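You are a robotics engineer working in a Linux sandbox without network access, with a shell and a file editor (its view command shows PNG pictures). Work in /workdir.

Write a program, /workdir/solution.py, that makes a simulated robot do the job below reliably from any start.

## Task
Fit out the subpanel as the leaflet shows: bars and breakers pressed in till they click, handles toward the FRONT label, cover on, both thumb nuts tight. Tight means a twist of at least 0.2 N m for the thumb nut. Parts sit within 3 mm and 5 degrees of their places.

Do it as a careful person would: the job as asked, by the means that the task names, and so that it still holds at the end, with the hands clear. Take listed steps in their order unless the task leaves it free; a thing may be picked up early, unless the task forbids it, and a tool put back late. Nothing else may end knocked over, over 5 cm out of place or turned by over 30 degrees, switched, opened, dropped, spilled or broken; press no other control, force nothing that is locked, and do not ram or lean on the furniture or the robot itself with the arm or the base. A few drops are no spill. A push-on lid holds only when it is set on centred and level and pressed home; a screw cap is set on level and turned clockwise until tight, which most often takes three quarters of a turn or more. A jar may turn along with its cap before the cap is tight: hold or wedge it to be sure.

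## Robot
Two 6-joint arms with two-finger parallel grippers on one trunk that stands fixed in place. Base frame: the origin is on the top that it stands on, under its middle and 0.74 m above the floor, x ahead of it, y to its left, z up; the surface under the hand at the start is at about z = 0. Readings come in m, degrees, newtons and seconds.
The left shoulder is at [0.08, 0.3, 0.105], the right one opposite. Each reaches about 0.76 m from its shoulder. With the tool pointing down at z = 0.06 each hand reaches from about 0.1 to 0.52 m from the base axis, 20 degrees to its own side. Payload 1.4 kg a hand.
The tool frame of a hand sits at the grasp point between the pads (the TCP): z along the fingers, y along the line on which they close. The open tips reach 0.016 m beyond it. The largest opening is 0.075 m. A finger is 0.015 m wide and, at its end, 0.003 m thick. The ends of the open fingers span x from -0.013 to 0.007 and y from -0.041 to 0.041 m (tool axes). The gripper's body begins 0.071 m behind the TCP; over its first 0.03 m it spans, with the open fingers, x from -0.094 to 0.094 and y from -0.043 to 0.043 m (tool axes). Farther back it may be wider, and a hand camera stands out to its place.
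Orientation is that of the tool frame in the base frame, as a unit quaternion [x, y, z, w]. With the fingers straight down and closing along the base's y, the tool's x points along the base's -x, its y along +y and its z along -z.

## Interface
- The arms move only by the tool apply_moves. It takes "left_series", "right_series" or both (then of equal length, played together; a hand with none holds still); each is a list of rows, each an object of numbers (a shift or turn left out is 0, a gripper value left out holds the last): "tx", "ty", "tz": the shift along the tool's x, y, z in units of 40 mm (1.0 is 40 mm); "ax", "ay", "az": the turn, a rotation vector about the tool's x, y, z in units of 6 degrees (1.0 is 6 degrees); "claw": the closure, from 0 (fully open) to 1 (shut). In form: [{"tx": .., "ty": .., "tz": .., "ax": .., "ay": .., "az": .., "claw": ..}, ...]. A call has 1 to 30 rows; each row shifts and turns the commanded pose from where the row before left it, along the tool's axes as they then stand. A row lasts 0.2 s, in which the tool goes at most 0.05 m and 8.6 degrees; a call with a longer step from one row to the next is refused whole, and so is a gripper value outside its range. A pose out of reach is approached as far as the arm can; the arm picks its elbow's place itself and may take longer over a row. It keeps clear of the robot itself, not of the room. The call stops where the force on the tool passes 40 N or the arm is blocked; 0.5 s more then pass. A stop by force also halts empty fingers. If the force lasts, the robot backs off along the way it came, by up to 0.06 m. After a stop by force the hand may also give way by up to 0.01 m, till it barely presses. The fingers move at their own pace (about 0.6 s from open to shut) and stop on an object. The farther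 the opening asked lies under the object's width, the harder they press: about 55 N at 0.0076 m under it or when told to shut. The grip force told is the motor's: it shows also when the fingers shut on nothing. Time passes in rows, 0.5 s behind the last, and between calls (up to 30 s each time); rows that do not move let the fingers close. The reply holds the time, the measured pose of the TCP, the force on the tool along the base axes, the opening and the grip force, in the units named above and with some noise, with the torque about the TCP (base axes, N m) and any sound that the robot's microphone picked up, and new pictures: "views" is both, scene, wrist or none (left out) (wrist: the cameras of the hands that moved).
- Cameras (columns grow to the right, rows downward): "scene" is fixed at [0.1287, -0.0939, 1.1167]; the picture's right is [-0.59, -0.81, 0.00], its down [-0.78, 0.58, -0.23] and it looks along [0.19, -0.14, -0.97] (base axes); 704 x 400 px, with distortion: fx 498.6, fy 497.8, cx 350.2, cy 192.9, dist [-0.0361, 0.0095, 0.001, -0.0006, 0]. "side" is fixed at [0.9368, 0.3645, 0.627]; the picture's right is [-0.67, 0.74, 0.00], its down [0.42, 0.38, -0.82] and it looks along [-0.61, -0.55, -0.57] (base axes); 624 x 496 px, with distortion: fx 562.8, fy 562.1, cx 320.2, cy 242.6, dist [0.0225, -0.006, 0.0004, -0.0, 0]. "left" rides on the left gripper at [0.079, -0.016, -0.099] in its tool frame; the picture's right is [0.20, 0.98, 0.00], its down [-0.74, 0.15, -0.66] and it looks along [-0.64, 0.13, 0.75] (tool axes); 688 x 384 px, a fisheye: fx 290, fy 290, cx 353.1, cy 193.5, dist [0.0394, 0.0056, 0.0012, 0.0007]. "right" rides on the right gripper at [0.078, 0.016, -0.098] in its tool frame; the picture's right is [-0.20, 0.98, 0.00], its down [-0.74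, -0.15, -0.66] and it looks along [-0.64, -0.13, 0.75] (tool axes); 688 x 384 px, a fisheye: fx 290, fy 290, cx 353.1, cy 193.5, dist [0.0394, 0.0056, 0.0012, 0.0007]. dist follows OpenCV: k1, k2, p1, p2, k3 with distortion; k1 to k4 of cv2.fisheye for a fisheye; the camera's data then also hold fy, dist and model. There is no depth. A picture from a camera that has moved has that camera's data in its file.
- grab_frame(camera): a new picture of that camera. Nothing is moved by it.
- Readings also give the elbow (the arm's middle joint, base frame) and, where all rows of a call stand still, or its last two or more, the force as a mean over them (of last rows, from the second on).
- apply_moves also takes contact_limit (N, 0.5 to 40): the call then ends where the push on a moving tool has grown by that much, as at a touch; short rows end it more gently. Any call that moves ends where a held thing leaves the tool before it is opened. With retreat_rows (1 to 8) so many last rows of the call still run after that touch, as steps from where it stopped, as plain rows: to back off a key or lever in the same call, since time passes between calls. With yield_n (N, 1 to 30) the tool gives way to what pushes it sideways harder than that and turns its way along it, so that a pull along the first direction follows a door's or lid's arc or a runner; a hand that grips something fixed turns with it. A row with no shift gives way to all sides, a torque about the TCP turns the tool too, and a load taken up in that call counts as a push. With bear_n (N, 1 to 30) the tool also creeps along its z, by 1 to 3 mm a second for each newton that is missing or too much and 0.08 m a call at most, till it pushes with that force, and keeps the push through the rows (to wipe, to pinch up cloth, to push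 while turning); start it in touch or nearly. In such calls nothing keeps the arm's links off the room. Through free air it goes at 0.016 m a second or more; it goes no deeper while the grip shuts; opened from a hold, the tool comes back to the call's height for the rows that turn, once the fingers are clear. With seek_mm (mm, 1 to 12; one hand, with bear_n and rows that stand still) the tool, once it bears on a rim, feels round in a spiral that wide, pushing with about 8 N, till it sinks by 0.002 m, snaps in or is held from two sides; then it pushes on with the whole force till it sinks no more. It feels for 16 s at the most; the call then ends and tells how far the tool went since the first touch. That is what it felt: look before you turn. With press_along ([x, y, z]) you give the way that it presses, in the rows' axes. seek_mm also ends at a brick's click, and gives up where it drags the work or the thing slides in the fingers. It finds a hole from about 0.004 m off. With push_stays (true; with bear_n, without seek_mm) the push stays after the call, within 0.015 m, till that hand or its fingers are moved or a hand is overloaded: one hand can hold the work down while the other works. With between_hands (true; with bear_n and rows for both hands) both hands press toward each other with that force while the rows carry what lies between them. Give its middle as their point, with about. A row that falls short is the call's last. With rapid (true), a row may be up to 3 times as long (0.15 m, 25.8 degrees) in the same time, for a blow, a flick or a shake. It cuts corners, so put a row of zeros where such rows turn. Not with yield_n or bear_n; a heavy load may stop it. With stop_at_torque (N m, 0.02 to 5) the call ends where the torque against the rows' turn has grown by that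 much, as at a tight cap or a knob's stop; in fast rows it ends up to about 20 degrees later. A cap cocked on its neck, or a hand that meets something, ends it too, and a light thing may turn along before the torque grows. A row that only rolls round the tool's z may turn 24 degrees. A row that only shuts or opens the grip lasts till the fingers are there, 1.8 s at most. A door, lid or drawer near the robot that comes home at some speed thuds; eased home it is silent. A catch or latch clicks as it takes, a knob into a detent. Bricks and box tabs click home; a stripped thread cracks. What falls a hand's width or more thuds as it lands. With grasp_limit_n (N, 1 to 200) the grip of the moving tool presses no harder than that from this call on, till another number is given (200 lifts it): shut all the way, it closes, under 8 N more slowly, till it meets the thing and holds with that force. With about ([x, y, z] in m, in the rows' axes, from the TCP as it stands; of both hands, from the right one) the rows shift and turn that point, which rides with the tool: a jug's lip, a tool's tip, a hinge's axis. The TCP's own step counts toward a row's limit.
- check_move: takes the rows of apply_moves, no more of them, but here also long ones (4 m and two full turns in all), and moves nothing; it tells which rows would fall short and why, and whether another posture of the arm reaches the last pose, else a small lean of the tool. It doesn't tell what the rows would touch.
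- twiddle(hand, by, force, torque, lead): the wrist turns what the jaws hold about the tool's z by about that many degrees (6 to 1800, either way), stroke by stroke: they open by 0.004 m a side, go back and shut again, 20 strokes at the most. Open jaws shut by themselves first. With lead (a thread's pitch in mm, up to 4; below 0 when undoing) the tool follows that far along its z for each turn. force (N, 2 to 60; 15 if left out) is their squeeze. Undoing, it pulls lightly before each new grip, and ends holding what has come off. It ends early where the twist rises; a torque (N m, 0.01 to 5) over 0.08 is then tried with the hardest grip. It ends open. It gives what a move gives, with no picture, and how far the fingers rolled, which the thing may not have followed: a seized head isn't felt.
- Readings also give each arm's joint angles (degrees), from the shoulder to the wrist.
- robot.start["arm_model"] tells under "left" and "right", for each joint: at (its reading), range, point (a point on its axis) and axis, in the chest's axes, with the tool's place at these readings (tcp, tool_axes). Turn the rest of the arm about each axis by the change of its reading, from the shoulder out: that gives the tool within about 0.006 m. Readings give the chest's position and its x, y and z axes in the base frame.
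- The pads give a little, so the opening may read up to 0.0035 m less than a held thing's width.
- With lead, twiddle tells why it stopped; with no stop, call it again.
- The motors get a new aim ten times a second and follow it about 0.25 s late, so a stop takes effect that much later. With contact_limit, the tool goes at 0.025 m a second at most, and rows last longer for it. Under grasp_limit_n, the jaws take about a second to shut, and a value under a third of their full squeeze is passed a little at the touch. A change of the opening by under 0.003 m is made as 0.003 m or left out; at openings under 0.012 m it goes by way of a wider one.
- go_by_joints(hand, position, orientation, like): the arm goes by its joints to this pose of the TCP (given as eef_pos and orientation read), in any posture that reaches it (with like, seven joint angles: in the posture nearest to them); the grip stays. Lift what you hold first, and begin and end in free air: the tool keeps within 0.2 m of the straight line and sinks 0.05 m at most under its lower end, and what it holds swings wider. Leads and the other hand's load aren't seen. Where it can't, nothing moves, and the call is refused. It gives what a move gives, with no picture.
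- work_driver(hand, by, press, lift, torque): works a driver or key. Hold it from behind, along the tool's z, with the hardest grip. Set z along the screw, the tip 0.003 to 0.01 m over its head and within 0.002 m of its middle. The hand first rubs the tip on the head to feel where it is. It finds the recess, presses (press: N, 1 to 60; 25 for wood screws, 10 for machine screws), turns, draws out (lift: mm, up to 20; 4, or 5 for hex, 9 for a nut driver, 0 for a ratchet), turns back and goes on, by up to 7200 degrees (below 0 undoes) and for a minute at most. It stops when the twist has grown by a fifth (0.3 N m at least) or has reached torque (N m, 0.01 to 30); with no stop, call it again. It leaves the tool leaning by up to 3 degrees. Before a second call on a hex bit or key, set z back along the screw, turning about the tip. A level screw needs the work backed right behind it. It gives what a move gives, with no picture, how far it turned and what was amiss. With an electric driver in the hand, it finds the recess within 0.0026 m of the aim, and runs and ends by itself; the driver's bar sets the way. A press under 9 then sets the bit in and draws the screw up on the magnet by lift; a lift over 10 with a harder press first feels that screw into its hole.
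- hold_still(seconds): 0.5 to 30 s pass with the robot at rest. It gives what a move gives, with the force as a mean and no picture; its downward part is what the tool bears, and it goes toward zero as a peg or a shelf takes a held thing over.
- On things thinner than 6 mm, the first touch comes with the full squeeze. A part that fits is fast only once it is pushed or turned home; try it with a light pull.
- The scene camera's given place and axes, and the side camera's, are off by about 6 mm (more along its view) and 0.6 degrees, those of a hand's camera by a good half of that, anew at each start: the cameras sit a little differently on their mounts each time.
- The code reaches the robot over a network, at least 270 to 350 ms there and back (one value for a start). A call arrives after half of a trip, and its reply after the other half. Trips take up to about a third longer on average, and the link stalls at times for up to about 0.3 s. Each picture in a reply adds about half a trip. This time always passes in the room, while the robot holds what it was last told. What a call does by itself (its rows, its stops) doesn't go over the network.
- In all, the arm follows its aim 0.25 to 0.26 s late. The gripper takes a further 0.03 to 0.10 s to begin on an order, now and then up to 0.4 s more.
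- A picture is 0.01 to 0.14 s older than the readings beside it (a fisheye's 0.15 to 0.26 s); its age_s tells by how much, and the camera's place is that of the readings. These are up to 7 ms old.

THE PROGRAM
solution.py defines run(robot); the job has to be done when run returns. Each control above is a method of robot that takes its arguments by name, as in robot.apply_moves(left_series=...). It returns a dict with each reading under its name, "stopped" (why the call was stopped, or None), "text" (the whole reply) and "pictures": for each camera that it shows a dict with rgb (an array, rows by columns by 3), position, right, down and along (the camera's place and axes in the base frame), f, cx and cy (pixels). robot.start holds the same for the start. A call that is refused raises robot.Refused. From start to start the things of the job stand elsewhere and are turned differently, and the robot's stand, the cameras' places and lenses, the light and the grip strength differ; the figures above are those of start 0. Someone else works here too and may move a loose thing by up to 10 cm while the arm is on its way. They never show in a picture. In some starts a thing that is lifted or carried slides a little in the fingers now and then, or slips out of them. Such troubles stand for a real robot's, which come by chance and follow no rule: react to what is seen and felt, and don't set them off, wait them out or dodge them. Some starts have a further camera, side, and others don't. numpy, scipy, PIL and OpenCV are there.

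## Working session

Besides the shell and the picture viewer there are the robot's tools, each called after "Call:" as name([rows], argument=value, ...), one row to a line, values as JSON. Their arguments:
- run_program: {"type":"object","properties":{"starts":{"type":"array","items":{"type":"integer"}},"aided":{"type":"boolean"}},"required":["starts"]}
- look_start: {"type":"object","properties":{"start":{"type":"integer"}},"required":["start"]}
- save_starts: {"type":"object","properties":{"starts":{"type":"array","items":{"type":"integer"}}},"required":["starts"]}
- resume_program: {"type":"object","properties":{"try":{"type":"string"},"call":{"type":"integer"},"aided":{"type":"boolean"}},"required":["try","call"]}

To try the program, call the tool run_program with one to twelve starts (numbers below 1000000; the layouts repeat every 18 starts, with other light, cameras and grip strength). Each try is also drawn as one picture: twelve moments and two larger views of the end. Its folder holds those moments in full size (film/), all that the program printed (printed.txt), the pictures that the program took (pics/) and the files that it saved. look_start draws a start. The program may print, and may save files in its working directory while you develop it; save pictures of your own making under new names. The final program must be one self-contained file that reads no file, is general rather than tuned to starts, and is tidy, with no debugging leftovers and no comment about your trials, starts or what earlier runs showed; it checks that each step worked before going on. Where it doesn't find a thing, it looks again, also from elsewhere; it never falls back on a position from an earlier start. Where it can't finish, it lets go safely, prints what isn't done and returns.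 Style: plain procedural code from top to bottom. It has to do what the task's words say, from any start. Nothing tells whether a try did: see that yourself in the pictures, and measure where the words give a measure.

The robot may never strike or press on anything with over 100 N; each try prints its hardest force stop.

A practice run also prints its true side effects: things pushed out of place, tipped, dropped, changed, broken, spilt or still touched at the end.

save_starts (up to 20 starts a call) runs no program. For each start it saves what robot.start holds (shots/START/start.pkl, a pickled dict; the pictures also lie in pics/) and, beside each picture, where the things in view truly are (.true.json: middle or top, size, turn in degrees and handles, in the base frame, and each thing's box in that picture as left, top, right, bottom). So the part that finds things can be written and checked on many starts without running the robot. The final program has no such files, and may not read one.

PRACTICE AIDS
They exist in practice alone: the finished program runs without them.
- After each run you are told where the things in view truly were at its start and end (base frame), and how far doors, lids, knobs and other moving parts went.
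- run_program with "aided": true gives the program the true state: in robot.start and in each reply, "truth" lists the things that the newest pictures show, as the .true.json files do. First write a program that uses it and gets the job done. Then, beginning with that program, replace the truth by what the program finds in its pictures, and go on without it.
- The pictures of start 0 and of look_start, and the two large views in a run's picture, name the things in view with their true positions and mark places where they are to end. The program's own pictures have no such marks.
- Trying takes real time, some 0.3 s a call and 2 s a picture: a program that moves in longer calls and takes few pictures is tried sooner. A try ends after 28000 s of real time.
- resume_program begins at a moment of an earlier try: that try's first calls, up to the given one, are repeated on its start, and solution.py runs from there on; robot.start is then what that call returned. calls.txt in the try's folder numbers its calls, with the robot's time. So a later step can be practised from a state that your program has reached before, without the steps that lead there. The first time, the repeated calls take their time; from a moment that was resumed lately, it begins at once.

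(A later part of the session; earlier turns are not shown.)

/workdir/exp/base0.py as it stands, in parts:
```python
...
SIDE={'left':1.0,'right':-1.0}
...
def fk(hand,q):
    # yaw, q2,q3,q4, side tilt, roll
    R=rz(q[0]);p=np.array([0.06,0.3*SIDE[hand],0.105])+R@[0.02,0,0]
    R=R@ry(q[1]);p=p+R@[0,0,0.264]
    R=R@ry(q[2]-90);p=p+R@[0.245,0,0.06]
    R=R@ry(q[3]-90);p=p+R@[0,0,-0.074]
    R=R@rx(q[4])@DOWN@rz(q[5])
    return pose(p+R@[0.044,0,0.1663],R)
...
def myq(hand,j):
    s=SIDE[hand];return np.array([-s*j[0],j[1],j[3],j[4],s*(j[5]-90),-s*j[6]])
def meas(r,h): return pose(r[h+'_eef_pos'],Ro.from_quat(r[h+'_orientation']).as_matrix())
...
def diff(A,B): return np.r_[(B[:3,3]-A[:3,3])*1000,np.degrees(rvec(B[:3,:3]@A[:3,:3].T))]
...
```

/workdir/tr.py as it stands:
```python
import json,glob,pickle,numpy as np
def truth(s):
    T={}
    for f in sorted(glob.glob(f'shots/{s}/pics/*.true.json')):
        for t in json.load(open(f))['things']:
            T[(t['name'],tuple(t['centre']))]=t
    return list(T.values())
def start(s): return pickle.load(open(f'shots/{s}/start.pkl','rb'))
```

View /workdir/v/m1.png

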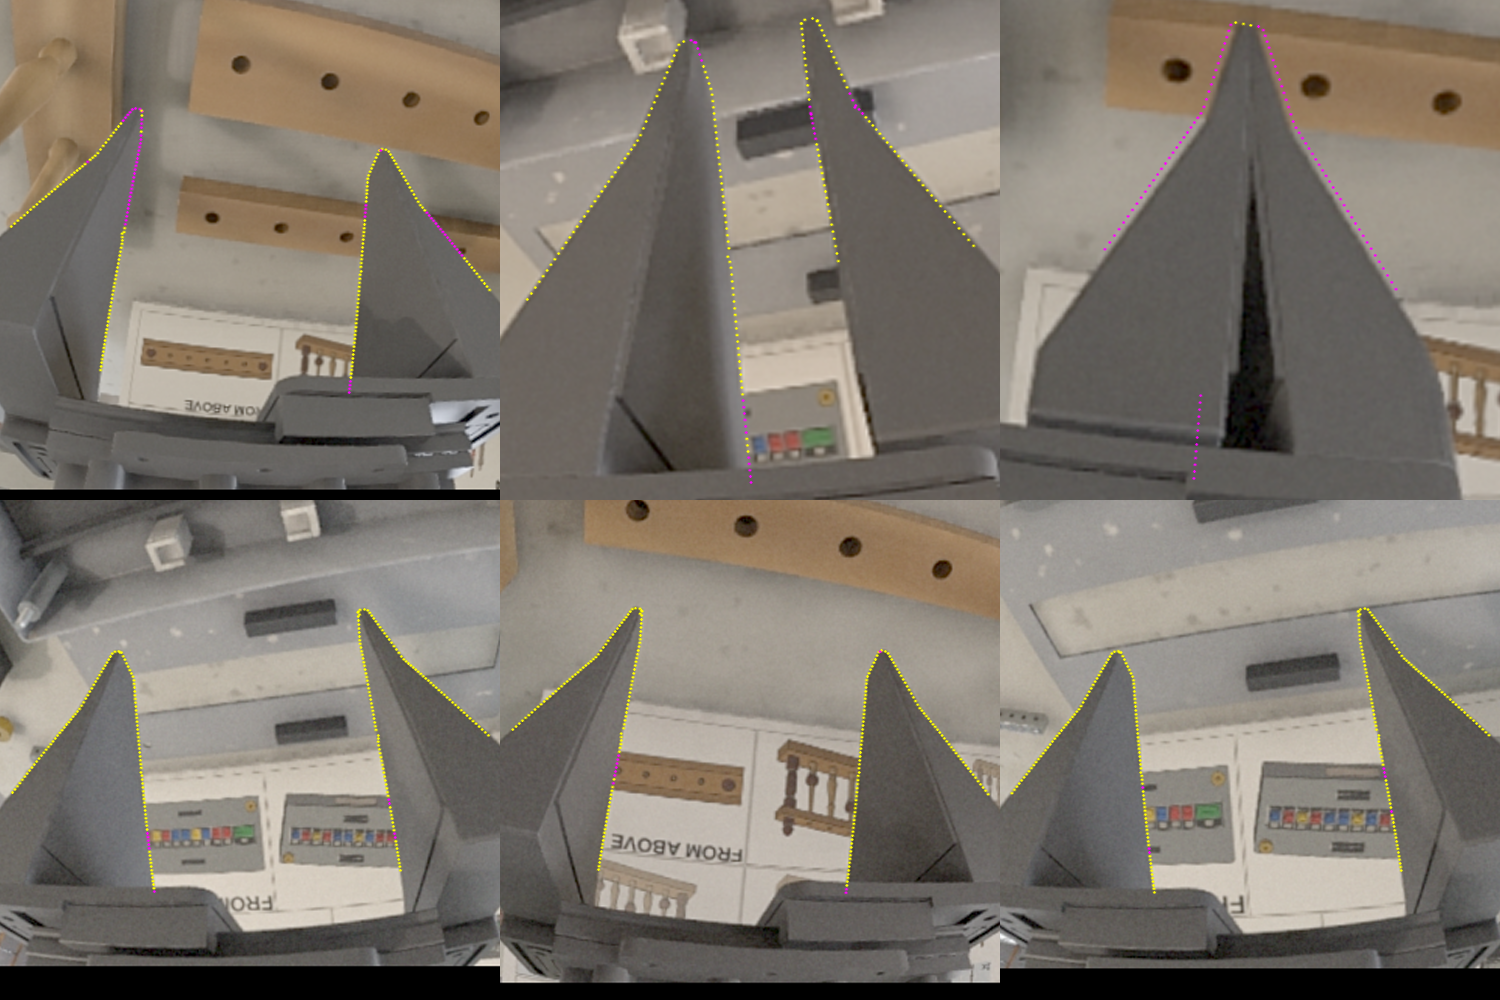

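```bash
cd /workdir
python exp/arm3.py 2>&1 | awk 'NR%6==1||NR%6==0' | cut -c1-520; cat > /tmp/a.py <<'E'
exec(open('/workdir/exp/base0.py').read())
import sys;sys.path.insert(0,'/workdir')
from tr import start
for s in range(0,18,3):
    st=start(s);print(s,[diff(fk(h,myq(h,st[h+'_joint angles'])),meas(st,h)).round(1).tolist() for h in SIDE],st['chest position'])
print(st.keys());print(st['arm_model']['left'])
E
python /tmp/a.py
```

```text
10 right
   [0.34 0.36 0.28 0.07 0.17 0.1 ] {'off': [0.12, -0.61, -0.23, -2.26, -0.1, 4.79], 'mp': [-4.71, 2.17, 4.81], 'mr': [-0.15, -0.08, 0.05], 'bp': [-10.14, -3.33, -0.65], 'br': [-0.18, -0.59, 0.01], 'comp': [0.0, 0.07, 0.01, 0.27, -0.38, 0.08], 'play': [0.0, 0.11, -0.01, 0.12, 0.33, 0.25], 'lash': [-0.09, -0.01, -0.03, -0.03, -0.05, 0.0]}
14 left
   [0.44 0.31 0.28 0.09 0.12 0.09] {'off': [0.74, -0.17, 0.94, -0.97, -1.89, -1.07], 'mp': [4.37, -2.05, -8.68], 'mr': [-0.66, -0.2, -0.0], 'bp': [-1.5, 0.55, -1.36], 'br': [-0.17, -1.17, 0.05], 'comp': [-0.0, 0.07, -0.08, 0.42, 0.23, -0.04], 'play': [-0.0, -0.01, 0.06, 0.09, 0.27, -0.26], 'lash': [-0.11, -0.02, -0.03, -0.02, -0.06, -0.02]}
14 right
   [0.38 0.33 0.42 0.1  0.17 0.07] {'off': [1.1, 0.19, 0.53, 1.22, -2.86, 2.71], 'mp': [1.83, 2.76, 2.49], 'mr': [-0.35, 0.0, 0.02], 'bp': [9.04, 0.82, 0.04], 'br': [-0.05, -0.95, 0.07], 'comp': [-0.0, 0.06, -0.13, 0.37, 0.29, -0.02], 'play': [0.0, 0.01, 0.03, 0.13, 0.21, 0.0], 'lash': [-0.14, -0.05, -0.02, -0.04, -0.02, -0.05]}
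13 left
   [0.4  0.33 0.3  0.1  0.16 0.08] {'off': [0.46, 0.51, 0.21, -3.66, 0.08, 1.23], 'mp': [-1.65, 0.45, 4.39], 'mr': [-0.08, 0.15, 0.02], 'bp': [-15.87, -5.1, -2.31], 'br': [-0.34, -1.64, 0.03], 'comp': [-0.0, 0.04, -0.02, 0.33, 0.04, -0.02], 'play': [0.0, 0.03, 0.01, -0.05, 0.24, -0.1], 'lash': [-0.09, -0.01, -0.03, -0.04, -0.05, 0.01]}
13 right
   [0.74 0.48 0.45 0.1  0.29 0.1 ] {'off': [0.78, -0.46, 0.39, -1.74, -1.72, 0.95], 'mp': [1.07, 0.13, -3.69], 'mr': [-0.19, -0.28, 0.01], 'bp': [-3.89, 1.76, -1.23], 'br': [0.03, -1.11, 0.05], 'comp': [-0.0, 0.1, -0.03, 0.29, 0.78, 0.07], 'play': [-0.0, -0.03, 0.02, 0.06, 0.04, 0.46], 'lash': [-0.07, -0.02, 0.01, 0.02, -0.08, -0.01]}
0 [[-0.1, -0.0, 0.5, -0.1, -0.0, 0.1], [0.1, -0.1, 0.2, -0.0, -0.0, 0.1]] [0.0001, -0.0001, 0.1049]
3 [[-0.1, 0.3, -0.1, -0.1, 0.0, 0.1], [-0.1, -0.2, 0.0, -0.0, -0.0, 0.0]] [-0.0001, -0.0001, 0.1051]
6 [[-0.1, -0.0, -0.4, -0.1, 0.0, 0.0], [-0.0, -0.1, 0.1, 0.0, 0.0, -0.0]] [0.0, 0.0001, 0.105]
9 [[0.1, 0.2, 0.3, -0.0, -0.0, -0.0], [0.1, 0.3, -0.0, -0.0, -0.1, 0.0]] [0.0001, -0.0, 0.1051]
12 [[0.1, 0.2, 0.2, -0.1, -0.1, 0.1], [-0.0, 0.1, -0.2, 0.0, -0.0, -0.0]] [0.0001, 0.0003, 0.1052]
15 [[-0.0, 0.1, 0.4, -0.1, 0.0, 0.0], [-0.3, -0.0, -0.0, -0.0, 0.0, 0.0]] [0.0002, -0.0, 0.105]
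dict_keys(['stopped', 'text', 't', 'left_eef_pos', 'left_orientation', 'left_force', 'left_wrist_torque', 'left_width', 'left_finger_force', 'left_joint angles', 'left_elbow', 'right_eef_pos', 'right_orientation', 'right_force', 'right_wrist_torque', 'right_width', 'right_finger_force', 'right_joint angles', 'right_elbow', 'chest position', 'chest axes', 'pictures', 'arm_model'])
{'at': [0.49, 25.28, 0.0, 75.97, 79.64, 89.68, 0.61], 'range': [[-148.0, 173.0], [-88.0, 118.0], [0.0, 0.0], [2.0, 175.0], [-88.0, 88.0], [2.0, 178.0], [-118.0, 118.0]], 'point': [[0.06, 0.3, -0.0409], [0.08, 0.2998, 0.0], [0.08, 0.2998, 0.0], [0.1927, 0.2988, 0.2387], [0.4447, 0.2967, 0.2498], [0.4831, 0.2964, 0.1752], [0.443, 0.2966, 0.1405]], 'axis': [[0.0, 0.0, -1.0], [0.0085, 1.0, 0.0], [0.0, 0.0, 0.0], [0.0085, 1.0, 0.0], [0.0085, 1.0, 0.0], [0.9998, -0.0085, -0.0156], [0.0157, 0.0054, 0.9999]], 'slides': [False, False, False, False, False, False, False], 'tcp': [0.397, 0.2958, 0.0102], 'tool_axes': [[-0.9999, -0.0021, 0.0157], [-0.0022, 1.0, -0.0054], [-0.0157, -0.0054, -0.9999]]}
```

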